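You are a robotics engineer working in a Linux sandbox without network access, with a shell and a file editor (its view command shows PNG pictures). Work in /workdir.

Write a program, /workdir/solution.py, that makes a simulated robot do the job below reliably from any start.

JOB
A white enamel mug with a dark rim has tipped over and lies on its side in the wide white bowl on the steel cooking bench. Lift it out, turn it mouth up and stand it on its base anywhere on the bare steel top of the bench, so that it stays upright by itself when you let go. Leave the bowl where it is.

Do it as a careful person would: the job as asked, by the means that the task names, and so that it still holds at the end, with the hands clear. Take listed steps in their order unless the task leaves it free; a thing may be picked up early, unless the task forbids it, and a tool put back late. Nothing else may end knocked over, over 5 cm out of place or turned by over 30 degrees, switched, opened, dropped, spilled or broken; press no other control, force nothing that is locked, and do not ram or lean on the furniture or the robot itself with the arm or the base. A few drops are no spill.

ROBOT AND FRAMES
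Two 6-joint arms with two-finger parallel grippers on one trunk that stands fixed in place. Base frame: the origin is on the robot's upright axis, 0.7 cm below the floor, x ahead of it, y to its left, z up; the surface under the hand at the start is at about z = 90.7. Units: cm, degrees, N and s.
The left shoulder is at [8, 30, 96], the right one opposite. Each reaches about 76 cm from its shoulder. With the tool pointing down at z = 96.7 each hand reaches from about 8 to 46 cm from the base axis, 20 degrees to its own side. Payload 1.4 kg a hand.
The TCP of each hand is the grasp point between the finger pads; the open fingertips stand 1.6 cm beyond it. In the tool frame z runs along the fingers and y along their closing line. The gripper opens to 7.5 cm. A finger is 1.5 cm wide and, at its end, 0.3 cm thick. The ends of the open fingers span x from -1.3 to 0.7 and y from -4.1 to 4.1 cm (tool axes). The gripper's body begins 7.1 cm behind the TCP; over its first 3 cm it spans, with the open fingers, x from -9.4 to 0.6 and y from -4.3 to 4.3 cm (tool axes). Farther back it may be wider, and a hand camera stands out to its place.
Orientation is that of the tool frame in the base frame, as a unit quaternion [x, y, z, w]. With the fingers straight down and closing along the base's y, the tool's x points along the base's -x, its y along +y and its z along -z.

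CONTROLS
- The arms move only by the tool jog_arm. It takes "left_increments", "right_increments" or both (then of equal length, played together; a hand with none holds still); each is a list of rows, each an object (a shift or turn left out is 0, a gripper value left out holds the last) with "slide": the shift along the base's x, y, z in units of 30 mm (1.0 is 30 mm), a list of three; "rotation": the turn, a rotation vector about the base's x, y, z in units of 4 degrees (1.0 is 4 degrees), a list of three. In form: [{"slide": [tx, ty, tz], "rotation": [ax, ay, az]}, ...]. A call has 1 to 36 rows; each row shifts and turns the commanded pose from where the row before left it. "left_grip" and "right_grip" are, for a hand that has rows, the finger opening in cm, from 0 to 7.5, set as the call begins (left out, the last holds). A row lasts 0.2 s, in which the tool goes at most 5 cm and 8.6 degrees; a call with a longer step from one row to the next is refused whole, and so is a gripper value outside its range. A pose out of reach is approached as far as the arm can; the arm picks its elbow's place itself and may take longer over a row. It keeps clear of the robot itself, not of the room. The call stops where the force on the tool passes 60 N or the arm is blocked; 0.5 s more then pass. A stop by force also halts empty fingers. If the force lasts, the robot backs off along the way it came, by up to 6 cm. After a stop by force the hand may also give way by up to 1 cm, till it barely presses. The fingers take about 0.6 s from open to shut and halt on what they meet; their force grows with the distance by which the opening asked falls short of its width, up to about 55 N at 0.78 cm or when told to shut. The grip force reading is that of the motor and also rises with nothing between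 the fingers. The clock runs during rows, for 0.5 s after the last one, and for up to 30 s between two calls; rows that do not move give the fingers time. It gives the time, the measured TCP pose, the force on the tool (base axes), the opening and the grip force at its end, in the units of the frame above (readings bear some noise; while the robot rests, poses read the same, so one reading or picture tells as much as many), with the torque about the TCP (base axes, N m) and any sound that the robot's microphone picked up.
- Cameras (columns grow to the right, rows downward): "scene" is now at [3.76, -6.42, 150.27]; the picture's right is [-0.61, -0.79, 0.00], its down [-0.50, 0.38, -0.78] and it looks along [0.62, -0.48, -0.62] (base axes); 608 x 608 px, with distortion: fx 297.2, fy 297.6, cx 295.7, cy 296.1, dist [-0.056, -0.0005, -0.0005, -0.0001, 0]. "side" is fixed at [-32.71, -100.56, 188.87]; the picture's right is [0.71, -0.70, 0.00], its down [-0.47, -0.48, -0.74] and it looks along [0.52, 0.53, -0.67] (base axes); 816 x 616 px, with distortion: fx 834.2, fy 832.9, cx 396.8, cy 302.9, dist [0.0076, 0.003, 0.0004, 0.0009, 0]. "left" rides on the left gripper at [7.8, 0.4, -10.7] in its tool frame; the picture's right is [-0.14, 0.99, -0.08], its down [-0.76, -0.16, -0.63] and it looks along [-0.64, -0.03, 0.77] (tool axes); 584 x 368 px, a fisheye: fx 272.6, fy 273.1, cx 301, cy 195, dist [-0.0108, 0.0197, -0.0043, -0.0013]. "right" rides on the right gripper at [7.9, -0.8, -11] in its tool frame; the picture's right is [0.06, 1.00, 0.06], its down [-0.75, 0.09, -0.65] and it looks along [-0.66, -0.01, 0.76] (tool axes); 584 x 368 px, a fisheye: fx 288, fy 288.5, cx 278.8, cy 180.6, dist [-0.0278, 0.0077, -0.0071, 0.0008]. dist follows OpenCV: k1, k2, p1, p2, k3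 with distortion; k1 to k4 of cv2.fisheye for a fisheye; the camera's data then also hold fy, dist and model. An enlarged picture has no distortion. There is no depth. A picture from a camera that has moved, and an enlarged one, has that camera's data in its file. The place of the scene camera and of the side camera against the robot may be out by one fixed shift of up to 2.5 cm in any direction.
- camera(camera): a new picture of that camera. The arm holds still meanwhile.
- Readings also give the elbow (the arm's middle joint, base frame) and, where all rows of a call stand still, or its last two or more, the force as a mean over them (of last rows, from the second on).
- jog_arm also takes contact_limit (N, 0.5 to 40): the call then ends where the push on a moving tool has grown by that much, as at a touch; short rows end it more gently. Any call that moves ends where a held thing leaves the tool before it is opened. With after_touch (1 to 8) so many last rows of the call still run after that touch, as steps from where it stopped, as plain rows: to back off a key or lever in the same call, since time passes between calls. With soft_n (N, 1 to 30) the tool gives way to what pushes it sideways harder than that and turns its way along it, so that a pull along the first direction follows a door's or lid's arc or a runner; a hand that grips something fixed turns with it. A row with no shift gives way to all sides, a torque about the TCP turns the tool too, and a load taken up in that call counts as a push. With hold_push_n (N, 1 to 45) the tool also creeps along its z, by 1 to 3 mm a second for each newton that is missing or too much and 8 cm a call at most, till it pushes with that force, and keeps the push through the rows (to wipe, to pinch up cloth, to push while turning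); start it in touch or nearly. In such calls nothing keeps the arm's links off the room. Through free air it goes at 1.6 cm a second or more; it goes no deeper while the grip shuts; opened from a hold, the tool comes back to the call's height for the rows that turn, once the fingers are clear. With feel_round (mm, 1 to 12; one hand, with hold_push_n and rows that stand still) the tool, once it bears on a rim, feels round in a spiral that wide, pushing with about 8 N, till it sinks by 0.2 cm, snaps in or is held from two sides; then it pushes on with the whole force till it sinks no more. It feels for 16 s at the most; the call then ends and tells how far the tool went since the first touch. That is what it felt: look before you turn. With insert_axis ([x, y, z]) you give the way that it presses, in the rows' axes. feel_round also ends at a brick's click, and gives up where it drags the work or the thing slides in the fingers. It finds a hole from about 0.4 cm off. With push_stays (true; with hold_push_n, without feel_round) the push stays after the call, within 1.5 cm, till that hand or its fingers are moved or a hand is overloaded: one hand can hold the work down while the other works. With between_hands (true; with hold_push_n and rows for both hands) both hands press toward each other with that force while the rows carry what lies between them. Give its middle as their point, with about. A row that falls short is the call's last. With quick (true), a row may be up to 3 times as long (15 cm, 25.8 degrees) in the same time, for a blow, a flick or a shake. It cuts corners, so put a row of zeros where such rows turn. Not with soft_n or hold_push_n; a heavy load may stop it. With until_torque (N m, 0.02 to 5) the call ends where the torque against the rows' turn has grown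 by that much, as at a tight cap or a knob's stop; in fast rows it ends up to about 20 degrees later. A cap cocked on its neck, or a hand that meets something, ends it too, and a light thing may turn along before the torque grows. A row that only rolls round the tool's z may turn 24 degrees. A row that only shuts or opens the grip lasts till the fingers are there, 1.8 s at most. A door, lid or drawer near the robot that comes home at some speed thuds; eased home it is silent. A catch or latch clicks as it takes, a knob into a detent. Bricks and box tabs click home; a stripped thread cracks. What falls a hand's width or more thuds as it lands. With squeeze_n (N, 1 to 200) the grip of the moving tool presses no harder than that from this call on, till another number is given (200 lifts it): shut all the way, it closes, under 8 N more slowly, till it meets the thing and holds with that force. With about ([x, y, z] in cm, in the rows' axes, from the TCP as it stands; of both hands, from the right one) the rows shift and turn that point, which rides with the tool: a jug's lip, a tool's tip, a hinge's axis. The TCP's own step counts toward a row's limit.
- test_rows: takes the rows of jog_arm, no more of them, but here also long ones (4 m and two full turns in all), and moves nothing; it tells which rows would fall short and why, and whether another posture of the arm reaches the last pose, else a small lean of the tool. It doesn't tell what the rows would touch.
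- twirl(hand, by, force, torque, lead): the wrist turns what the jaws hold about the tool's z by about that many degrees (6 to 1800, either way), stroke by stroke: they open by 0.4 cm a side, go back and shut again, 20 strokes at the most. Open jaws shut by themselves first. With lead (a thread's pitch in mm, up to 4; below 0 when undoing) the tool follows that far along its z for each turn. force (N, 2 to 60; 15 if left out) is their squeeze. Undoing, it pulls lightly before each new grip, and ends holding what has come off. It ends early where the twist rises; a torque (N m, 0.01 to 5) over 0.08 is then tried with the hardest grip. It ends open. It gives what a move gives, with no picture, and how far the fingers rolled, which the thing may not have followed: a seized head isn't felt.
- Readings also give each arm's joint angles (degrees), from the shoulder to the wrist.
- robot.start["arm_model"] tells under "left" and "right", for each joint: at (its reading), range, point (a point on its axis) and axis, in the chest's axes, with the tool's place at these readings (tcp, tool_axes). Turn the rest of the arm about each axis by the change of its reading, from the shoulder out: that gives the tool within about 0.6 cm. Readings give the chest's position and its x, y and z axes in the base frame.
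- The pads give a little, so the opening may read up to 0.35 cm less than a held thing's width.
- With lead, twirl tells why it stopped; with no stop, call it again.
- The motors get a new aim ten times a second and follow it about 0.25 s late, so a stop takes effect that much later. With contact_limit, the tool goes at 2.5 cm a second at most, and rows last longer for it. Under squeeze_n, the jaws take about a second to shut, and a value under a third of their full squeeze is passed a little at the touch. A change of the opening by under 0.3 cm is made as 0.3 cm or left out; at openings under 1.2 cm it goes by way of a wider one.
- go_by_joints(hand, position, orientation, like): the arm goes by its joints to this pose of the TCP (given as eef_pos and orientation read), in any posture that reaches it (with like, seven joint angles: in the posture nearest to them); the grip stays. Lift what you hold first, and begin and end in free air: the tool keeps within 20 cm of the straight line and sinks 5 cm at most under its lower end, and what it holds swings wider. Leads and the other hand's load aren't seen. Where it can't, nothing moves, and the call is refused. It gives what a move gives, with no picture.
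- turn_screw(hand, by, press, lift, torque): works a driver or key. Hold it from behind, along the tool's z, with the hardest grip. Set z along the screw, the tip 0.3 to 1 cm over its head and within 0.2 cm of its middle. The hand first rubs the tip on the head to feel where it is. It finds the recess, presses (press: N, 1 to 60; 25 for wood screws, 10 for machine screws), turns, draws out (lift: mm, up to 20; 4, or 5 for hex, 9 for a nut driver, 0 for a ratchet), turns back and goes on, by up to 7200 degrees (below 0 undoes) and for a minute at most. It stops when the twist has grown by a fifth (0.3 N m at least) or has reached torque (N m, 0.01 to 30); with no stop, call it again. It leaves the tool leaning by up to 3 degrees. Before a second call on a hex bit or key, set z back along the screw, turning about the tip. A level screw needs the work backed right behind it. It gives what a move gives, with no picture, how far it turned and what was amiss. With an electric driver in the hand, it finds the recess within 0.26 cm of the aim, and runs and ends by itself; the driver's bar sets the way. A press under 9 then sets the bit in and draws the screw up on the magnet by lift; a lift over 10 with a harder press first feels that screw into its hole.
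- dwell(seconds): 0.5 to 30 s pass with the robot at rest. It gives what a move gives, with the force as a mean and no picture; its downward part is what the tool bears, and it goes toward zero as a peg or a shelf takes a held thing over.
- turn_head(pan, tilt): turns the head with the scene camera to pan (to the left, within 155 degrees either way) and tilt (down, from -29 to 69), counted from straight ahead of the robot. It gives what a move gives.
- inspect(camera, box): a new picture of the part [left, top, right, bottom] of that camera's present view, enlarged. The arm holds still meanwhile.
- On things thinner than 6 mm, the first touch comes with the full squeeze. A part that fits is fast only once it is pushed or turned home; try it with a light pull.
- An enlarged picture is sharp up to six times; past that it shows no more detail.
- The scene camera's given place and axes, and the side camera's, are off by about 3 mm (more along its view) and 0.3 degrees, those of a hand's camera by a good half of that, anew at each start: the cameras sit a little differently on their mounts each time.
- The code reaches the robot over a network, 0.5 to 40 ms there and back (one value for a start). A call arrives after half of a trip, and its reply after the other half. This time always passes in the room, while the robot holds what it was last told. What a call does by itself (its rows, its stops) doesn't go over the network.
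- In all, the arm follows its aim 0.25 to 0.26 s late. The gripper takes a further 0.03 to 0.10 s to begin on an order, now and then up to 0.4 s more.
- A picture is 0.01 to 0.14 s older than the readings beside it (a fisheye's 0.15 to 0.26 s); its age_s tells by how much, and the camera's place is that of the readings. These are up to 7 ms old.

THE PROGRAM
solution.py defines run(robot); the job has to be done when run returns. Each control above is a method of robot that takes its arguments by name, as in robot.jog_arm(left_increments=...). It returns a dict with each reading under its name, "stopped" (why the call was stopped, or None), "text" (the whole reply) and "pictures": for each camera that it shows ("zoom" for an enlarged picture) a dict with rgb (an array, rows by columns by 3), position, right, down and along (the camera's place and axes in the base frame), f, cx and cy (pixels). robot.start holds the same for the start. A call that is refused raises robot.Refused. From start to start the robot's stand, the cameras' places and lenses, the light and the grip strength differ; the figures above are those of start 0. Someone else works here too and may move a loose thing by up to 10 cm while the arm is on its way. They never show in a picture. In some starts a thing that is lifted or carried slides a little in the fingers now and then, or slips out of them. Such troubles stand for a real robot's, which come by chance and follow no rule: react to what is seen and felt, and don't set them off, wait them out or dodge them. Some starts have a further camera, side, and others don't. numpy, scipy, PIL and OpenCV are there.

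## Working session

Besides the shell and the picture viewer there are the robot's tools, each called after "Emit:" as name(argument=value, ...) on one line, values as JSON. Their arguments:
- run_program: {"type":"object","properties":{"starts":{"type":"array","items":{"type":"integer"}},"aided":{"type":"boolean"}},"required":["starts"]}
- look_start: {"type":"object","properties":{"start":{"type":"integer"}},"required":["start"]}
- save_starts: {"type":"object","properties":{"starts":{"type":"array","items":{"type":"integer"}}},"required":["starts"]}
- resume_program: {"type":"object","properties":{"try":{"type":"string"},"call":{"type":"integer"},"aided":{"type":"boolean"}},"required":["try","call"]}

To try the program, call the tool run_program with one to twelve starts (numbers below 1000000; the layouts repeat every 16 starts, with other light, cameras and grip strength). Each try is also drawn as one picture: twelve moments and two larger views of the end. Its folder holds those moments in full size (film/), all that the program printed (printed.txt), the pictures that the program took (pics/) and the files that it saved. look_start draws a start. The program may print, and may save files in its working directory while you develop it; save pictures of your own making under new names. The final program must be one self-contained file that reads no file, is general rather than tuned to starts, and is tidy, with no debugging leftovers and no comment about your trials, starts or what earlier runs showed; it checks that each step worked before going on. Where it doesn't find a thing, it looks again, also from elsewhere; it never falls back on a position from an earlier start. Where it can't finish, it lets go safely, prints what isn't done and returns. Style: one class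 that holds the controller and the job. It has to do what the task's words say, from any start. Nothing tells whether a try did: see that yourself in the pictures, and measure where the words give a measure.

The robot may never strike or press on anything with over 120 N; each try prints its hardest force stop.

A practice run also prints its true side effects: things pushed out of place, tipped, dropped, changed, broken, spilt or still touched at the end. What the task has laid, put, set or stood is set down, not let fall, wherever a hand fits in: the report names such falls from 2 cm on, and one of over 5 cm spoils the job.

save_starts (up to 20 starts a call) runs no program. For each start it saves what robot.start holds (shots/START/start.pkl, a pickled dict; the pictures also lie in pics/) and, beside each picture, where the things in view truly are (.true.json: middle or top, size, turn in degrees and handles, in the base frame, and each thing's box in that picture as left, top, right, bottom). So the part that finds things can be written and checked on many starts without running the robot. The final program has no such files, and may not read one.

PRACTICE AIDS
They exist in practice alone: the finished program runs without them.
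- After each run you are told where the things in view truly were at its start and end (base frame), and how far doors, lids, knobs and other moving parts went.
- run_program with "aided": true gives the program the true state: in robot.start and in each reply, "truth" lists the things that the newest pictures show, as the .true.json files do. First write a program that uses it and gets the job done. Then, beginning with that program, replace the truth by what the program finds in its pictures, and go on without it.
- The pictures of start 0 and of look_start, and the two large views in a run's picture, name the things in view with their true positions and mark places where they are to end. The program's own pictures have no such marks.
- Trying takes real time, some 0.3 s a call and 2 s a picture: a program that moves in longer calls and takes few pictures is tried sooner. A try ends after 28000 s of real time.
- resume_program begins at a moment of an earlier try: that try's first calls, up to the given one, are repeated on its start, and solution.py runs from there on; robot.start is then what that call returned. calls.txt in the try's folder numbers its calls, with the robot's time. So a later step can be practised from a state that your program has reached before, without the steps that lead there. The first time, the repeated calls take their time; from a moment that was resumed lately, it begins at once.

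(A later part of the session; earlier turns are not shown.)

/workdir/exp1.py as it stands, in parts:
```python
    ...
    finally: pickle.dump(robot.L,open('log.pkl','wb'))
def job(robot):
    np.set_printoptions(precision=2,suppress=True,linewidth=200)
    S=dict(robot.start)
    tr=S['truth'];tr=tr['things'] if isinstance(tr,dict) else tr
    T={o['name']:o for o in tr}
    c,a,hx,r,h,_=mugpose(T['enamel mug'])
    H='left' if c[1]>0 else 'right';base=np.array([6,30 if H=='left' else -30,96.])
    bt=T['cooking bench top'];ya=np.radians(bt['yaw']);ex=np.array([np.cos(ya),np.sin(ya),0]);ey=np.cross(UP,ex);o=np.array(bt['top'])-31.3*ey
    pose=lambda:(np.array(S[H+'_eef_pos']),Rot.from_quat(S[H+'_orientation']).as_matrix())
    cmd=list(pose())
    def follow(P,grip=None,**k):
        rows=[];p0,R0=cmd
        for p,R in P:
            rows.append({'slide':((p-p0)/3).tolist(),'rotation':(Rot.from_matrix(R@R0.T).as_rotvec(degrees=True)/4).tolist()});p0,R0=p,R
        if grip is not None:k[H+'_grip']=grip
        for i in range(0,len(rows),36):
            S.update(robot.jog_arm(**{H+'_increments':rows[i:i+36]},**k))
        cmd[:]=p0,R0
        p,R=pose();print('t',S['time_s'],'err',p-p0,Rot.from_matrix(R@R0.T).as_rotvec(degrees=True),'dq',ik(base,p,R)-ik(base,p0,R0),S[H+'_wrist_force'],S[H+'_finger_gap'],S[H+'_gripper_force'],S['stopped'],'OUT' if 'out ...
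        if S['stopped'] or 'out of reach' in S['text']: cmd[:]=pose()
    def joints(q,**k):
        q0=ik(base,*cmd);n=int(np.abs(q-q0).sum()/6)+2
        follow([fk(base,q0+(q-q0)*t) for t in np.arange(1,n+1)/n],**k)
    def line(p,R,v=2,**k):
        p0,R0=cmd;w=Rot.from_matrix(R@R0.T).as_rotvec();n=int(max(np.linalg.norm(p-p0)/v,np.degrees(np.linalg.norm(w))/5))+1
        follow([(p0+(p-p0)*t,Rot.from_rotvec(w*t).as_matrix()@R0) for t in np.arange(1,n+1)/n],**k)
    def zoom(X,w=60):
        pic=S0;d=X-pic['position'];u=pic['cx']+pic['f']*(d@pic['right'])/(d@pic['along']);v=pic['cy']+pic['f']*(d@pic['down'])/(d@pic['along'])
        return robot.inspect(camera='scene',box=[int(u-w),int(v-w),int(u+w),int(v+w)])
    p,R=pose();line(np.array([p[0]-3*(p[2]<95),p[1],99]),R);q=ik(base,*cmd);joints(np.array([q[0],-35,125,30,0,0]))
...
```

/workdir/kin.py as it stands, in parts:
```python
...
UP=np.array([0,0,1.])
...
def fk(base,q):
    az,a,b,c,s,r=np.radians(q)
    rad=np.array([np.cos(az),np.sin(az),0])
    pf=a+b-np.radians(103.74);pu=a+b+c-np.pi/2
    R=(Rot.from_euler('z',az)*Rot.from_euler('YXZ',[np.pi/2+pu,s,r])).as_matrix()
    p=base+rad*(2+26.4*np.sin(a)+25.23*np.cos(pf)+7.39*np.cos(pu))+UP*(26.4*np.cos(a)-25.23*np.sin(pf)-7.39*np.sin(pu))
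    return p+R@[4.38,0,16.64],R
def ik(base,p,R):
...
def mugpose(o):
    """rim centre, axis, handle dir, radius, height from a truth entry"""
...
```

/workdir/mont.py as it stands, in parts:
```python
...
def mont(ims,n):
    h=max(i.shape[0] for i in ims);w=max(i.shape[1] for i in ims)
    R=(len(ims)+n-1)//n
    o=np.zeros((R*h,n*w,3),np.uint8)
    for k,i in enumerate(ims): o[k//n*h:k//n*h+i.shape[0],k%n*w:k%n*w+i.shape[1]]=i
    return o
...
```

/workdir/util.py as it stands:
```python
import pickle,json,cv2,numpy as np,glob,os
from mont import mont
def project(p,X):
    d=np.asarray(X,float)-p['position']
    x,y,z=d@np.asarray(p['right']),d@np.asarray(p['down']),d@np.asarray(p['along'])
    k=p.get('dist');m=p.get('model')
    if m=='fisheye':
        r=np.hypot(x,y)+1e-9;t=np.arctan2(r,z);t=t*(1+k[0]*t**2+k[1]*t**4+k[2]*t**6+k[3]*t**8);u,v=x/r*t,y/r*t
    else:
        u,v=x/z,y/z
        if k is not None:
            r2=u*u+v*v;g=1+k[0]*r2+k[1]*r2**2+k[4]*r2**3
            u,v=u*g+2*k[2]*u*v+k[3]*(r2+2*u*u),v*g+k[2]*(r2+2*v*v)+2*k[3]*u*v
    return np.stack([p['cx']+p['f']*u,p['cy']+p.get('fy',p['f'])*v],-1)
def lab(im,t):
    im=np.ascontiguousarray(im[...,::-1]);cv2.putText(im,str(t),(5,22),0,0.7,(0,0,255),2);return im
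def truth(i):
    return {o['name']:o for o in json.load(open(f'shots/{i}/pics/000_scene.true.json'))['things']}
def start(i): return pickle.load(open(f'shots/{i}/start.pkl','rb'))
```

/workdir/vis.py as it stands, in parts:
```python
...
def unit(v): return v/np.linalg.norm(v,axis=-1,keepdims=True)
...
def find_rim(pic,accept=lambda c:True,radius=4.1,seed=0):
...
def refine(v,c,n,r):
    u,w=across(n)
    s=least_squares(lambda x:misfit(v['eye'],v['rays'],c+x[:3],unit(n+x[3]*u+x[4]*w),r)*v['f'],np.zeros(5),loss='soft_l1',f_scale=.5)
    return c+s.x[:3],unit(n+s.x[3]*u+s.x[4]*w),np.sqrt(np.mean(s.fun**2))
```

```bash
cd /workdir && python3 - <<'E'
from util import *;from kin import *
np.set_printoptions(precision=2,suppress=True,linewidth=200)
for i in sorted(map(int,os.listdir('shots'))):
    if i<16 or not os.path.exists(f'shots/{i}/start.pkl'): continue
    s=start(i);t=truth(i);p=s['pictures']['scene']
    b=t['cooking bench top'];a=np.radians(b['yaw']);ex=np.array([np.cos(a),np.sin(a),0]);ey=np.array([-np.sin(a),np.cos(a),0]);o=np.array(b['top'])
    f=lambda X:np.round([(np.array(X)-o)@ex,(np.array(X)-o)@ey+31.3]).astype(int).tolist()
    if 'enamel mug' not in t: print(i,'no mug');continue
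    c,n,x,r,h,e=mugpose(t['enamel mug'])
    print(i,i%16,b['yaw'],o[2],'bowl',f(t['noodle bowl']['centre']),t['noodle bowl']['size'][0],'L',f([6,30,0]),'R',f([6,-30,0]),'r',r,'az %.0f el %.0f hz %.2f'%(np.degrees(np.arctan2(n@ex,-n@ey)),np.degrees(np.arcsin(n[2])),x[2]),len(s['pictures']),np.round(s['left_eef_pos']),np.round(s['right_eef_pos']))
E
```

```text
16 0 -139.0 90.7 bowl [-8, 13] 19.0 L [-22, -71] R [17, -26] r 4.15 az 1 el 17 hz 0.03 4 [40. 30. 88.] [ 16. -54.  98.]
17 1 -89.0 90.0 bowl [-7, 13] 19.0 L [-21, -46] R [39, -47] r 4.1 az 21 el 10 hz 0.09 4 [40. 30. 89.] [ 40. -30.  88.]
18 2 -92.0 90.4 bowl [-8, 12] 19.0 L [-29, -44] R [31, -42] r 4.0 az 16 el 15 hz 0.03 4 [40. 30. 89.] [ 40. -30.  88.]
19 3 -96.0 90.7 bowl [-7, 13] 19.0 L [-23, -54] R [37, -48] r 4.3 az 3 el 21 hz 0.13 4 [39. 30. 89.] [ 40. -30.  88.]
20 4 -83.0 89.1 bowl [-7, 13] 19.0 L [-27, -41] R [32, -49] r 4.25 az 1 el 20 hz 0.10 4 [40. 30. 89.] [ 40. -30.  88.]
21 5 -40.0 90.8 bowl [-7, 14] 19.0 L [-14, -26] R [24, -72] r 4.35 az 19 el 17 hz 0.09 4 [16. 54. 99.] [ 40. -30.  88.]
22 6 -96.0 90.7 bowl [-6, 13] 19.0 L [-22, -45] R [38, -39] r 4.25 az 9 el 21 hz 0.07 4 [40. 30. 89.] [ 40. -30.  89.]
23 7 -46.0 90.8 bowl [-8, 13] 19.0 L [-8, -27] R [35, -69] r 4.0 az 1 el 15 hz 0.09 4 [16. 54. 99.] [ 40. -30.  89.]
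24 8 -87.0 90.6 bowl [-8, 13] 19.0 L [-27, -42] R [32, -45] r 4.05 az -14 el 16 hz 0.03 4 [40. 30. 88.] [ 40. -30.  88.]
25 9 -137.0 90.4 bowl [-7, 13] 19.0 L [-24, -69] R [17, -25] r 4.5 az 2 el 26 hz 0.11 4 [40. 30. 89.] [ 16. -54.  98.]
26 10 -39.0 89.1 bowl [-8, 13] 19.0 L [-7, -24] R [31, -70] r 4.05 az -3 el 15 hz 0.13 4 [ 9. 64. 99.] [ 40. -30.  88.]
27 11 -90.0 89.1 bowl [-8, 12] 19.0 L [-21, -43] R [39, -43] r 4.65 az -4 el 26 hz 0.10 4 [40. 30. 89.] [ 40. -30.  88.]
28 12 -87.0 91.0 bowl [-8, 13] 19.0 L [-29, -40] R [31, -44] r 4.5 az 9 el 25 hz 0.10 4 [39. 30. 89.] [ 40. -30.  88.]
29 13 -136.0 89.3 bowl [-8, 13] 19.0 L [-25, -68] R [17, -25] r 4.4 az -4 el 22 hz 0.10 4 [40. 30. 89.] [ 16. -54.  98.]
30 14 -40.0 90.1 bowl [-8, 13] 19.0 L [-7, -23] R [32, -69] r 4.55 az 0 el 15 hz 0.07 4 [ 9. 64. 99.] [ 40. -30.  88.]
31 15 -89.0 90.9 bowl [-7, 14] 19.0 L [-22, -42] R [38, -43] r 4.4 az 12 el 23 hz 0.10 4 [40. 30. 88.] [ 40. -30.  88.]
35 3 -96.0 90.7 bowl [-8, 13] 19.0 L [-23, -54] R [37, -48] r 4.3 az 15 el 20 hz 0.06 4 [39. 30. 89.] [ 40. -30.  88.]
39 7 -91.0 90.8 bowl [-7, 13] 19.0 L [-26, -52] R [34, -51] r 4.0 az -7 el 15 hz 0.12 4 [40. 30. 89.] [ 39. -30.  89.]
42 10 -39.0 89.1 bowl [-7, 14] 19.0 L [-7, -24] R [31, -70] r 4.05 az -8 el 16 hz 0.03 4 [ 9. 64. 99.] [ 40. -30.  88.]
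46 14 -40.0 90.1 bowl [-8, 13] 19.0 L [-7, -23] R [32, -69] r 4.55 az -2 el 24 hz 0.10 4 [ 9. 64. 99.] [ 40. -30.  88.]
```

```bash
cd /workdir && cat > bench.py <<'E'
from util import *;from vis import *;from kin import mugpose
from scipy.signal import fftconvolve
from scipy import ndimage
def sample(pic,img,X):
    q=project(pic,X);h,w=img.shape[:2];d=unit(X-pic['position'])@pic['along']
    ok=(d>.45)&(q[...,0]>2)&(q[...,0]<w-3)&(q[...,1]>2)&(q[...,1]<h-3)
    q=np.where(ok[...,None],q,0).astype(np.float32)
    return cv2.remap(img,q[...,0],q[...,1],cv2.INTER_LINEAR),ok
def rings(pic,mid,half,cell,radii,count=1):
    g=np.arange(-half,half,cell);X=mid+np.stack([*np.meshgrid(g,g),np.zeros((len(g),len(g)))],-1)
    im,ok=sample(pic,np.log(cv2.GaussianBlur(pic['rgb'].astype(np.float32).mean(2),(0,0),.7)+20),X)
    gy,gx=np.gradient(im);G=(gx+1j*gy)**2
    white=ndimage.maximum_filter(im,5)>np.median(im[ok])-.1
    G=G/(np.abs(G)+.012**2)*ndimage.binary_erosion(ok)*white
    best=np.zeros(im.shape);size=np.zeros(im.shape)
    for r in radii:
        k=np.arange(-int(r/cell)-3,int(r/cell)+4);Z=k[None]+1j*k[:,None]
        W=np.exp(-.5*((np.abs(Z)-r/cell)/.6)**2)
        s=fftconvolve(G,W/W.sum()*np.exp(-2j*np.angle(Z)),'same').real
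        size[s>best]=r;best=np.maximum(best,s)
    out=[]
    for _ in range(count):
        k=np.unravel_index(best.argmax(),best.shape);out.append((X[k],size[k],best[k]));best[np.linalg.norm(X-X[k],axis=-1)<8]=0
    return out
def front_edge(pic,foot):
    L=np.log(cv2.GaussianBlur(pic['rgb'].astype(np.float32).mean(2),(0,0),.7)+20)
    d=foot-pic['position'];a0=np.arctan2(d[1],d[0])
    u=np.arange(-40,40.1,1.);v=np.arange(-32,-3,.25)
    def prof(a):
        ey=np.array([np.cos(a),np.sin(a),0]);ex=np.cross(ey,UP)
        im,ok=sample(pic,L,foot+u[None,:,None]*ex+v[:,None,None]*ey)
        g=np.clip(np.gradient(im,axis=0)*4,-.15,.15)*ndimage.binary_erosion(ok)
        return np.abs(ndimage.uniform_filter1d(g,15,axis=1)).mean(1),ey
    a=max(a0+np.radians(np.arange(-50,50,.5)),key=lambda a:np.sum(prof(a)[0]**2))
    p,ey=prof(a)
    k=np.flatnonzero((p>.028)&(p==ndimage.maximum_filter1d(p,3)))
    return v[k[-1]],ey,p
if __name__=='__main__':
  np.set_printoptions(precision=2,suppress=True,linewidth=200)
  for i in sorted(map(int,os.listdir('shots'))):
    if not os.path.exists(f'shots/{i}/start.pkl'): continue
    s=start(i);t=truth(i);p=s['pictures']['scene']
    B=np.array(t['noodle bowl']['centre'])
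    o=rings(p,np.array([30,0,98.5]),90,.4,np.arange(8.4,10.5,.3),3)
    dd=[np.linalg.norm((x[0]-B)[:2]) for x in o];k=int(np.argmin(dd))
    v,ey,pr=front_edge(p,o[k][0]-UP*8.5);j=int((v+32)*4)
    print(i,k,np.array(dd).round(),np.array([x[2] for x in o]),'edge',v,'ang %.1f'%(np.degrees(np.arctan2(ey[1],ey[0]))-90-t['cooking bench top']['yaw']),'pk %.3f bg %.3f'%(pr[j],pr[j+6:].max()))
E
time python3 bench.py
```

```text
0 1 [31.  4. 49.] [0.97 0.79 0.54] edge -13.5 ang 0.6 pk 0.091 bg 0.022Traceback (most recent call last):
  File "/workdir/bench.py", line 47, in <module>
    print(i,k,np.array(dd).round(),np.array([x[2] for x in o]),'edge',v,'ang %.1f'%(np.degrees(np.arctan2(ey[1],ey[0]))-90-t['cooking bench top']['yaw']),'pk %.3f bg %.3f'%(pr[j],pr[j+6:].max()))
                                                                                                                                                                                   ~~~~~~~~~~~~^^
    return umr_maximum(a, axis, None, out, keepdims, initial, where)
ValueError: zero-size array to reduction operation maximum which has no identity

real	0m1.963s
user	0m1.351s
sys	0m0.304s
```

```bash
cd /workdir && sed -i 's/np.arange(-32,-3,.25)/np.arange(-32,-5,.25)/; s/pr\[j+6:\].max()/pr[j+6:].max(initial=0)/; s/return np.abs(ndimage.uniform_filter1d(g,15,axis=1)).mean(1),ey/return np.percentile(np.abs(ndimage.uniform_filter1d(g,11,axis=1)),50,axis=1),ey/; s/p>.028/p>.025/' bench.py && time python3 bench.py
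```

```text
0 1 [31.  4. 49.] [0.97 0.79 0.54] edge -13.5 ang 1.1 pk 0.089 bg 0.016
1 2 [29. 72.  1.] [0.88 0.82 0.81] edge -10.5 ang -0.2 pk 0.029 bg 0.022
2 1 [31.  3. 71.] [0.96 0.84 0.79] edge -8.75 ang 0.9 pk 0.048 bg 0.020
3 1 [32.  3. 55.] [0.94 0.82 0.54] edge -13.5 ang 0.6 pk 0.113 bg 0.017
4 1 [28.  2. 68.] [0.85 0.82 0.8 ] edge -13.25 ang 0.0 pk 0.048 bg 0.017
5 0 [ 2. 65. 44.] [0.79 0.38 0.38] edge -5.5 ang 0.2 pk 0.029 bg 0.000
6 1 [34.  4. 78.] [0.96 0.83 0.6 ] edge -11.0 ang 0.4 pk 0.034 bg 0.020
7 1 [30.  2. 71.] [0.96 0.84 0.65] edge -15.0 ang 0.7 pk 0.139 bg 0.017
8 1 [32.  3. 74.] [0.96 0.82 0.81] edge -13.5 ang 0.2 pk 0.049 bg 0.020
9 1 [30.  3. 49.] [0.94 0.81 0.61] edge -14.25 ang 0.6 pk 0.082 bg 0.019
10 0 [ 2. 33. 16.] [0.59 0.47 0.45] edge -14.0 ang -0.3 pk 0.120 bg 0.020
11 2 [66. 26.  1.] [0.81 0.79 0.75] edge -13.5 ang 0.1 pk 0.146 bg 0.022
12 1 [31.  2. 71.] [0.94 0.83 0.79] edge -7.0 ang -0.4 pk 0.032 bg 0.013
13 1 [28.  1. 47.] [0.85 0.82 0.59] edge -13.25 ang 0.7 pk 0.084 bg 0.016
15 2 [30. 73.  2.] [0.94 0.82 0.81] edge -10.75 ang 0.0 pk 0.026 bg 0.025
16 1 [31.  4. 49.] [0.96 0.81 0.56] edge -14.5 ang 0.9 pk 0.126 bg 0.017
17 1 [30.  2. 72.] [0.92 0.81 0.8 ] edge -13.5 ang 0.0 pk 0.057 bg 0.020
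18 1 [29.  1. 69.] [0.94 0.82 0.8 ] edge -7.5 ang 0.9 pk 0.039 bg 0.014
19 1 [30.  3. 60.] [0.97 0.81 0.53] edge -13.5 ang 0.3 pk 0.085 bg 0.016
20 1 [29.  1. 68.] [0.9  0.85 0.78] edge -6.0 ang 0.2 pk 0.026 bg 0.000
21 0 [ 2. 54. 15.] [0.77 0.38 0.37] edge -15.25 ang -0.1 pk 0.059 bg 0.023
22 1 [33.  4. 77.] [0.97 0.82 0.63] edge -11.25 ang -0.2 pk 0.036 bg 0.021
23 0 [ 3. 16. 77.] [0.58 0.4  0.4 ] edge -6.0 ang 0.4 pk 0.026 bg 0.000
24 1 [31.  3. 72.] [0.96 0.81 0.79] edge -13.5 ang 0.6 pk 0.059 bg 0.022
25 1 [31.  3. 50.] [0.94 0.83 0.57] edge -13.75 ang 1.0 pk 0.088 bg 0.021
26 0 [ 1. 33. 72.] [0.59 0.47 0.38] edge -13.5 ang -0.5 pk 0.083 bg 0.014
27 2 [29. 70.  2.] [0.91 0.79 0.79] edge -12.25 ang 0.7 pk 0.054 bg 0.024
28 2 [30. 69.  3.] [0.95 0.8  0.79] edge -7.25 ang -0.6 pk 0.025 bg 0.018
29 1 [28.  1. 48.] [0.88 0.81 0.58] edge -13.25 ang 0.6 pk 0.094 bg 0.016
30 0 [ 1. 18. 32.] [0.61 0.45 0.41] edge -13.0 ang 0.1 pk 0.090 bg 0.022
31 2 [31. 75.  3.] [0.97 0.84 0.81] edge -16.25 ang -0.6 pk 0.142 bg 0.020
35 1 [30.  3. 49.] [0.94 0.82 0.57] edge -15.25 ang 1.1 pk 0.150 bg 0.019
39 1 [29.  2. 70.] [0.97 0.84 0.61] edge -14.5 ang -0.2 pk 0.138 bg 0.017
42 0 [ 2. 33. 16.] [0.62 0.42 0.42] edge -14.5 ang 0.2 pk 0.098 bg 0.019
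46 0 [ 1. 32. 16.] [0.61 0.43 0.43] edge -13.0 ang 0.1 pk 0.077 bg 0.024
real	0m12.165s
user	0m10.537s
sys	0m0.915s
```

```bash
cd /workdir && python3 - <<'E'
s=open('exp1.py').read()
s=s[:s.index('def job')]+'''
def job(robot):
    S=dict(robot.start)
    tr=S['truth'];tr=tr['things'] if isinstance(tr,dict) else tr
    T={o['name']:o for o in tr}
    c=mugpose(T['enamel mug'])[0];az=np.degrees(np.arctan2(c[1],c[0]))
    K={}
    for H,sg in(('left',1),('right',-1)):
        base=np.array([6,30*sg,96.]);p,R=np.array(S[H+'_eef_pos']),Rot.from_quat(S[H+'_orientation']).as_matrix()
        p1=np.array([p[0]-3*(p[2]<95),p[1],99.5]);P=[(p+(p1-p)*t,R) for t in np.linspace(0,1,5)]
        q0=ik(base,p1,R);q1=np.array([q0[0],-35,125,30,0,0]);q2=q1.copy();q2[0]=sg*(-15 if sg*az>45 else np.clip(sg*az+60,20,110))
        P+=[fk(base,q0+(q1-q0)*t) for t in np.linspace(0,1,16)[1:]]+[fk(base,q1+(q2-q1)*t) for t in np.linspace(0,1,17)[1:]]
        K[H+'_increments']=[{'slide':((b[0]-a[0])/3).tolist(),'rotation':(Rot.from_matrix(b[1]@a[1].T).as_rotvec(degrees=True)/4).tolist()} for a,b in zip(P,P[1:])]
    robot.jog_arm(**K)
    def zoom(pic,X,half):
        d=X-pic['position'];u=pic['cx']+pic['f']*(d@pic['right'])/(d@pic['along']);v=pic['cy']+pic['f']*(d@pic['down'])/(d@pic['along']);w=half*pic['f']/(d@pic['along'])
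        robot.inspect(camera='scene',box=[int(x) for x in np.clip([u-w,v-w,u+w,v+w],0,608)])
    for dp,ti in((0,45),(-40,35),(40,35),(0,12),(0,68)):
        robot.turn_head(pan=az+dp,tilt=ti);robot.dwell(seconds=.5)
        pic=robot.camera(camera='scene')['pictures']['scene'];zoom(pic,c,13)
        if (dp,ti)==(0,45): zoom(pic,c-UP*7,45)
'''
open('exp2.py','w').write(s)
E
cat kin.py exp2.py > solution.py
```

```text
(no output)
```

Emit:
run_program(starts=[1,2,5,9,10,12,20,39], aided=true)

```text
start 1: the program ran to its end; ended at 20 s after 22 calls; force stops 0; side effects: none; picture: runs/005_start1/film.png
truly, at the start (base frame, cm): enamel mug middle [64.7, 18.4, 95.6], turned 110.0 degrees; cooking bench top top [83.4, 10.2, 90.0], turned -89.0 degrees; noodle bowl middle [65.0, 17.0, 94.3], turned 20.0 degrees; right hot plate heat dial middle [70.5, 36.5, 94.4], turned to 210.0 degrees (shut 210.0, open 0.0); cooking bench drawer middle [67.8, 10.0, 76.1], slid to 0.0 (shut 0.0, open 49.5); left hot plate heat dial middle [70.2, 59.5, 94.4], turned to 210.0 degrees (shut 210.0, open 0.0)
truly, at the end (base frame, cm): enamel mug middle [64.7, 18.4, 95.6], turned 110.0 degrees; cooking bench top top [83.4, 10.2, 90.0], turned -89.0 degrees
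truly, parts that move: right hot plate heat dial turns from 210 (shut) to 0 (open) degrees: 210 at the start, 210 to 210 on the way, 210 at the end; cooking bench drawer slides from 0 (shut) to 495 (open) mm: 0 at the start, 0 to 0 on the way, 0 at the end; left hot plate heat dial turns from 210 (shut) to 0 (open) degrees: 210 at the start, 210 to 210 on the way, 210 at the end

start 2: the program ran to its end; ended at 20 s after 22 calls; force stops 0; side effects: none; picture: runs/005_start2/film.png
truly, at the start (base frame, cm): enamel mug middle [61.6, 8.8, 95.9], turned 107.0 degrees; cooking bench top top [80.5, -1.3, 90.4], turned -92.0 degrees; right hot plate heat dial middle [68.7, 25.6, 94.8], turned to 210.0 degrees (shut 210.0, open 0.0); noodle bowl middle [61.7, 7.4, 94.7], turned 15.0 degrees; left hot plate heat dial middle [69.4, 48.5, 94.8], turned to 210.0 degrees (shut 210.0, open 0.0); cooking bench drawer middle [64.8, -0.8, 76.5], slid to 0.0 (shut 0.0, open 49.5); dish cloth middle [81.1, -21.4, 90.5], its own corners [[66.1, -5.1, 90.5], [64.9, -35.3, 90.6], [95.2, -37.1, 90.5], [96.3, -6.8, 90.5]], 100% lying open; hot plate middle [83.1, 36.6, 94.7], turned -92.0 degrees
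truly, at the end (base frame, cm): enamel mug middle [61.6, 8.8, 95.9], turned 107.0 degrees; cooking bench top top [80.5, -1.3, 90.4], turned -92.0 degrees
truly, parts that move: right hot plate heat dial turns from 210 (shut) to 0 (open) degrees: 210 at the start, 210 to 210 on the way, 210 at the end; left hot plate heat dial turns from 210 (shut) to 0 (open) degrees: 210 at the start, 210 to 210 on the way, 210 at the end; cooking bench drawer slides from 0 (shut) to 495 (open) mm: 0 at the start, 0 to 0 on the way, 0 at the end

start 5: the program ran to its end; ended at 20 s after 22 calls; force stops 0; side effects: none; picture: runs/005_start5/film.png
truly, at the start (base frame, cm): enamel mug middle [35.8, 56.4, 97.1], turned 158.0 degrees; cooking bench top top [53.6, 64.4, 90.8], turned -40.0 degrees; right hot plate heat dial middle [25.3, 71.9, 95.2], turned to 210.0 degrees (shut 210.0, open 0.0); noodle bowl middle [37.3, 55.6, 95.1], turned 66.0 degrees; left hot plate heat dial middle [7.7, 86.8, 95.2], turned to 210.0 degrees (shut 210.0, open 0.0); cooking bench drawer middle [43.5, 52.5, 76.9], slid to 0.0 (shut 0.0, open 49.5); hot plate middle [25.6, 90.1, 95.1], turned -40.0 degrees; saucepan middle [9.0, 99.5, 104.2], turned 170.0 degrees
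truly, at the end (base frame, cm): enamel mug middle [35.8, 56.4, 97.1], turned 158.0 degrees; cooking bench top top [53.6, 64.4, 90.8], turned -40.0 degrees; noodle bowl middle [37.3, 55.6, 95.1], turned 66.0 degrees; cooking bench drawer middle [43.5, 52.5, 76.9], slid to 0.0 (shut 0.0, open 49.5)
truly, parts that move: right hot plate heat dial turns from 210 (shut) to 0 (open) degrees: 210 at the start, 210 to 210 on the way, 210 at the end; left hot plate heat dial turns from 210 (shut) to 0 (open) degrees: 210 at the start, 210 to 210 on the way, 210 at the end; cooking bench drawer slides from 0 (shut) to 495 (open) mm: 0 at the start, 0 to 0 on the way, 0 at the end

start 9: the program ran to its end; ended at 21 s after 22 calls; force stops 0; side effects: none; picture: runs/005_start9/film.png
truly, at the start (base frame, cm): enamel mug middle [50.6, -40.8, 96.9], turned 35.0 degrees; cooking bench top top [56.5, -59.4, 90.4], turned -137.0 degrees; dish cloth middle [42.7, -74.0, 90.5], its own corners [[43.7, -51.9, 90.5], [21.4, -72.3, 90.6], [41.6, -95.1, 90.5], [63.8, -74.6, 90.5]], 100% lying open; noodle bowl middle [49.2, -41.8, 94.6], turned -45.0 degrees; cooking bench drawer middle [45.8, -48.0, 76.4], slid to 0.0 (shut 0.0, open 49.5); moringa sprig middle [44.0, 70.0, 93.7], turned -46.0 degrees; kettle switch middle [21.9, -96.6, 94.2], turned to 0.0 degrees (shut 0.0, open 14.0); moringa sprig middle [42.3, 73.5, 94.1], turned -46.0 degrees; arm of the folding stand middle [32.4, 73.7, 81.9], turned to 100.5 degrees (shut 0.0, open 130.0)
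truly, at the end (base frame, cm): enamel mug middle [50.6, -40.8, 96.9], turned 35.0 degrees; cooking bench top top [56.5, -59.4, 90.4], turned -137.0 degrees; moringa sprig middle [44.0, 70.0, 93.7], turned -46.0 degrees; moringa sprig middle [42.3, 73.5, 94.1], turned -46.0 degrees; moringa sprig middle [39.6, 75.4, 98.2], turned -46.0 degrees; moringa sprig middle [45.9, 74.3, 99.2], turned -46.0 degrees; moringa sprig middle [47.0, 73.9, 95.6], turned -46.0 degrees; moringa sprig middle [42.4, 79.3, 99.5], turned -46.0 degrees; moringa sprig middle [44.7, 77.7, 96.4], turned -46.0 degrees; moringa sprig middle [38.8, 80.4, 97.4], turned -46.0 degrees; arm of the folding stand middle [32.4, 73.7, 81.9], turned to 100.5 degrees (shut 0.0, open 130.0); moringa sprig middle [50.1, 79.1, 95.6], turned -46.0 degrees; moringa sprig middle [45.7, 81.4, 97.1], turned -46.0 degrees; kettle switch middle [21.9, -96.6, 94.2], turned to 0.0 degrees (shut 0.0, open 14.0)
truly, parts that move: cooking bench drawer slides from 0 (shut) to 495 (open) mm: 0 at the start, 0 to 0 on the way, 0 at the end; kettle switch turns from 0 (shut) to 14 (open) degrees: 0 at the start, 0 to 0 on the way, 0 at the end; arm of the folding stand turns from 0 (shut) to 130 (open) degrees: 100.5 at the start, 100.5 to 100.5 on the way, 100.5 at the end

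start 10: the program ran to its end; ended at 21 s after 22 calls; force stops 0; side effects: none; picture: runs/005_start10/film.png
truly, at the start (base frame, cm): enamel mug middle [27.5, 61.0, 94.6], turned 139.0 degrees; cooking bench top top [45.8, 68.5, 89.1], turned -39.0 degrees; right hot plate heat dial middle [17.3, 75.6, 93.4], turned to 210.0 degrees (shut 210.0, open 0.0); noodle bowl middle [28.4, 59.8, 93.3], turned 51.0 degrees; left hot plate heat dial middle [-0.5, 90.1, 93.4], turned to 210.0 degrees (shut 210.0, open 0.0); hot plate middle [17.3, 93.8, 93.3], turned -39.0 degrees; cooking bench drawer middle [35.9, 56.4, 75.1], slid to 0.0 (shut 0.0, open 49.5); saucepan middle [0.6, 102.8, 102.5], turned 171.0 degrees; saucepan lid middle [8.8, 101.5, 109.1], turned 171.0 degrees
truly, at the end (base frame, cm): enamel mug middle [27.5, 61.0, 94.6], turned 139.0 degrees; cooking bench top top [45.8, 68.5, 89.1], turned -39.0 degrees; noodle bowl middle [28.4, 59.8, 93.3], turned 51.0 degrees
truly, parts that move: right hot plate heat dial turns from 210 (shut) to 0 (open) degrees: 210 at the start, 210 to 210 on the way, 210 at the end; left hot plate heat dial turns from 210 (shut) to 0 (open) degrees: 210 at the start, 210 to 210 on the way, 210 at the end; cooking bench drawer slides from 0 (shut) to 495 (open) mm: 0 at the start, 0 to 0 on the way, 0 at the end

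start 12: the program ran to its end; ended at 21 s after 22 calls; force stops 0; side effects: none; picture: runs/005_start12/film.png
truly, at the start (base frame, cm): enamel mug middle [59.7, 13.2, 97.3], turned 110.0 degrees; cooking bench top top [79.1, 4.5, 91.0], turned -87.0 degrees; right hot plate heat dial middle [65.4, 30.4, 95.3], turned to 210.0 degrees (shut 210.0, open 0.0); noodle bowl middle [60.1, 11.7, 95.2], turned 11.0 degrees; left hot plate heat dial middle [64.3, 53.4, 95.3], turned to 210.0 degrees (shut 210.0, open 0.0); cooking bench drawer middle [63.5, 3.8, 77.0], slid to 0.0 (shut 0.0, open 49.5); hot plate middle [79.0, 42.5, 95.2], turned -87.0 degrees; dish cloth middle [81.2, -15.5, 91.1], its own corners [[65.0, -0.4, 91.1], [66.1, -30.6, 91.2], [96.5, -30.1, 91.1], [95.3, 0.2, 91.1]], 100% lying open
truly, at the end (base frame, cm): enamel mug middle [59.7, 13.2, 97.3], turned 110.0 degrees; cooking bench top top [79.1, 4.5, 91.0], turned -87.0 degrees
truly, parts that move: right hot plate heat dial turns from 210 (shut) to 0 (open) degrees: 210 at the start, 210 to 210 on the way, 210 at the end; left hot plate heat dial turns from 210 (shut) to 0 (open) degrees: 210 at the start, 210 to 210 on the way, 210 at the end; cooking bench drawer slides from 0 (shut) to 495 (open) mm: 0 at the start, 0 to 0 on the way, 0 at the end

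start 20: the program ran to its end; ended at 21 s after 22 calls; force stops 0; side effects: none; picture: runs/005_start20/film.png
truly, at the start (base frame, cm): enamel mug middle [62.5, 18.0, 95.1], turned 96.0 degrees; cooking bench top top [81.4, 11.9, 89.1], turned -83.0 degrees; noodle bowl middle [62.4, 16.5, 93.4], turned 6.0 degrees; right hot plate heat dial middle [65.8, 36.7, 93.5], turned to 210.0 degrees (shut 210.0, open 0.0); cooking bench drawer middle [65.9, 10.0, 75.2], slid to 0.0 (shut 0.0, open 49.5); left hot plate heat dial middle [63.1, 59.5, 93.5], turned to 210.0 degrees (shut 210.0, open 0.0); hot plate middle [78.5, 49.8, 93.4], turned -83.0 degrees
truly, at the end (base frame, cm): enamel mug middle [62.5, 18.0, 95.1], turned 96.0 degrees; cooking bench top top [81.4, 11.9, 89.1], turned -83.0 degrees
truly, parts that move: right hot plate heat dial turns from 210 (shut) to 0 (open) degrees: 210 at the start, 210 to 210 on the way, 210 at the end; cooking bench drawer slides from 0 (shut) to 495 (open) mm: 0 at the start, 0 to 0 on the way, 0 at the end; left hot plate heat dial turns from 210 (shut) to 0 (open) degrees: 210 at the start, 210 to 210 on the way, 210 at the end

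start 39: the program ran to its end; ended at 21 s after 22 calls; force stops 0; side effects: none; picture: runs/005_start39/film.png
truly, at the start (base frame, cm): enamel mug middle [71.4, 11.6, 96.3], turned 80.0 degrees; cooking bench top top [89.0, 2.7, 90.8], turned -91.0 degrees; noodle bowl middle [70.9, 10.2, 95.1], turned -5.0 degrees; right hot plate heat dial middle [76.7, 29.3, 95.2], turned to 210.0 degrees (shut 210.0, open 0.0); left hot plate heat dial middle [76.9, 52.3, 95.2], turned to 210.0 degrees (shut 210.0, open 0.0); cooking bench drawer middle [73.4, 2.8, 76.9], slid to 0.0 (shut 0.0, open 49.5)
truly, at the end (base frame, cm): enamel mug middle [71.4, 11.6, 96.3], turned 80.0 degrees; cooking bench top top [89.0, 2.7, 90.8], turned -91.0 degrees
truly, parts that move: right hot plate heat dial turns from 210 (shut) to 0 (open) degrees: 210 at the start, 210 to 210 on the way, 210 at the end; left hot plate heat dial turns from 210 (shut) to 0 (open) degrees: 210 at the start, 210 to 210 on the way, 210 at the end; cooking bench drawer slides from 0 (shut) to 495 (open) mm: 0 at the start, 0 to 0 on the way, 0 at the end
```

```bash
cd /workdir && cat > ana2.py <<'E'
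from bench import *
np.set_printoptions(precision=3,suppress=True,linewidth=200)
ims=[]
for run in sorted(glob.glob('runs/004_*')):
    L=pickle.load(open(run+'/log.pkl','rb'))
    Z=[o for n,k,o in L if n=='inspect'];wide=Z.pop(1)
    T={o['name']:o for o in wide['truth']};c,a,hx,r,h,_=mugpose(T['enamel mug'])
    U=[];E=[];N=[]
    for o in Z:
        v=find_rim(o['pictures']['zoom'],radius=r)
        cc,nn=max(v['poses'],key=lambda p:p[1]@a);cc,nn,e=refine(v,cc,nn,r);U.append((cc-v['eye'])/r);E.append(v['eye']);N.append(np.degrees(np.arccos(nn@a)))
    U=np.array(U);E=np.array(E)
    def tri(k):
        P=[np.eye(3)-np.outer(unit(U[i]),unit(U[i])) for i in k];X=np.linalg.solve(sum(P),sum(p@E[i] for p,i in zip(P,k)))
        return np.mean([np.linalg.norm(X-E[i])/np.linalg.norm(U[i]) for i in k])/r
    s=tri(range(5))
    print(run[9:],'pan %.3f tilt %.3f all %.3f'%(tri([1,2]),tri([3,4]),s),'truth-dist %.3f'%(np.linalg.norm(c-E[0])/np.linalg.norm(U[0])/r),np.round(N,1),(E[0]+U[0]*r*s-c).round(1),np.linalg.norm(E[[1,3]]-E[[2,4]],axis=1).round(1))
    ims.append(lab(wide['pictures']['zoom']['rgb'][120:450],run[9:]))
cv2.imwrite('tmp/show.png',mont(ims,3))
E
python3 ana2.py
```

```text
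Traceback (most recent call last):
  File "/workdir/ana2.py", line 19, in <module>
    cv2.imwrite('tmp/show.png',mont(ims,3))
                               ~~~~^^^^^^^
  File "/workdir/mont.py", line 3, in mont
    h=max(i.shape[0] for i in ims);w=max(i.shape[1] for i in ims)
ValueError: max() iterable argument is empty
```

View /workdir/tmp/show.png

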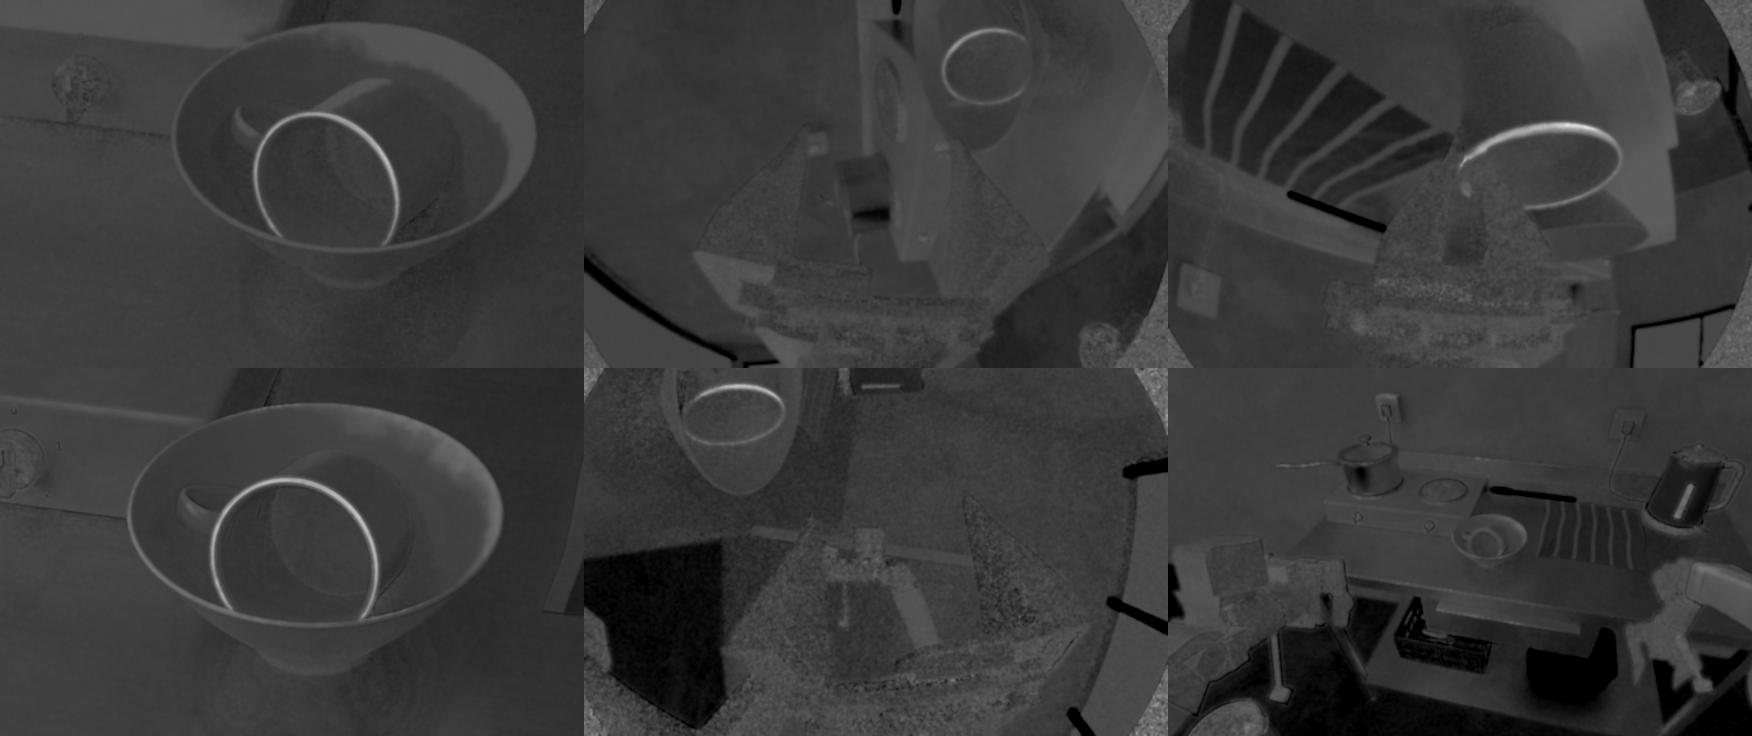

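```bash
cd /workdir && sed -i 's/004_/005_/' ana2.py && python3 ana2.py
```

```text
start1 pan 1.043 tilt 1.060 all 1.049 truth-dist 1.001 [0.5 0.5 0.8 0.4 0.7] [ 3.   2.  -1.9] [13.9 11.1]Traceback (most recent call last):
  File "/workdir/ana2.py", line 11, in <module>
    cc,nn=max(v['poses'],key=lambda p:p[1]@a);cc,nn,e=refine(v,cc,nn,r);U.append((cc-v['eye'])/r);E.append(v['eye']);N.append(np.degrees(np.arccos(nn@a)))
              ~^^^^^^^^^
TypeError: 'NoneType' object is not subscriptable
```

```bash
cd /workdir && python3 - <<'E'
s=open('ana2.py').read()
s=s.replace("        cc,nn=max","        if v is None: U.append(np.ones(3));E.append(np.zeros(3));N.append(-1);continue\n        cc,nn=max").replace("np.linalg.solve(sum(P),","np.linalg.solve(sum(P)+1e-9*np.eye(3),")
s=s.replace("    ims.append","    print('    ',(E+U*r*1.01-c).round(1).tolist())\n    ims.append")
open('ana2.py','w').write(s)
E
python3 ana2.py
```

```text
start1 pan 1.043 tilt 1.060 all 1.049 truth-dist 1.001 [0.5 0.5 0.8 0.4 0.7] [ 3.   2.  -1.9] [13.9 11.1]
     [[0.7, 1.4, 0.1], [0.8, 1.2, 0.2], [0.6, 1.6, 0.3], [0.8, 1.5, 0.5], [0.6, 1.3, 0.0]]
start10 pan 8.939 tilt 8.597 all 10.141 truth-dist 16.316 [-1.  -1.  22.3  1.5 -1. ] [ 14.8 -16.2 -54.5] [151.5 155.9]
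     [[-22.2, -53.2, -91.5], [-22.2, -53.2, -91.5], [-8.0, -10.0, 12.2], [-0.1, 1.9, 0.6], [-22.2, -53.2, -91.5]]
start12 pan 1.069 tilt 1.068 all 1.069 truth-dist 1.012 [0.9 1.2 1.  2.  0.7] [ 3.1  1.9 -2.3] [13.9 11. ]
     [[0.1, 1.3, 0.6], [0.2, 0.9, 0.6], [-0.1, 1.7, 0.6], [0.2, 1.4, 0.9], [-0.1, 1.3, 0.4]]
start2 pan 0.984 tilt 0.955 all 0.973 truth-dist 1.007 [0.8 1.1 0.8 1.3 0.5] [-0.6 -0.6  3.1] [14. 11.]
     [[1.4, -0.4, 1.2], [1.5, -0.3, 1.0], [1.4, -0.6, 1.1], [1.1, -0.6, 1.0], [1.5, -0.3, 1.4]]
start20 pan 1.027 tilt 1.024 all 1.026 truth-dist 1.019 [1.2 0.9 1.4 2.1 0.9] [ 0.2  1.5 -0.2] [14. 11.]
     [[-0.6, 1.2, 0.7], [-0.7, 1.0, 0.5], [-0.5, 1.3, 0.8], [-0.7, 0.8, 0.9], [-0.9, 1.4, 0.8]]
start39 pan 0.978 tilt 0.989 all 0.983 truth-dist 1.021 [0.4 0.7 0.1 0.9 0.4] [-1.8 -1.6  2.3] [14. 11.]
     [[-0.1, -1.4, 0.9], [0.3, -1.2, 0.9], [-0.3, -1.7, 0.7], [-0.2, -1.2, 0.9], [-0.1, -1.6, 1.1]]
start5 pan 0.787 tilt 8.394 all 4.294 truth-dist 0.994 [ 7.2 29.2  2.7  0.4 -1. ] [ 115.5  149.5 -166.7] [ 13.9 155.9]
     [[0.3, 1.4, -0.4], [10.3, 21.6, -18.3], [-0.0, 0.8, 0.5], [-0.8, -0.5, 1.1], [-31.7, -47.8, -94.0]]
start9 pan 1.045 tilt 1.040 all 1.044 truth-dist 1.007 [1.3 0.7 1.1 1.6 1.3] [ 1.7 -2.6 -0.8] [14. 11.]
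     [[0.3, -1.4, 0.8], [0.1, -1.5, 0.6], [0.6, -1.4, 0.8], [0.3, -1.5, 1.0], [0.2, -1.3, 0.8]]
```

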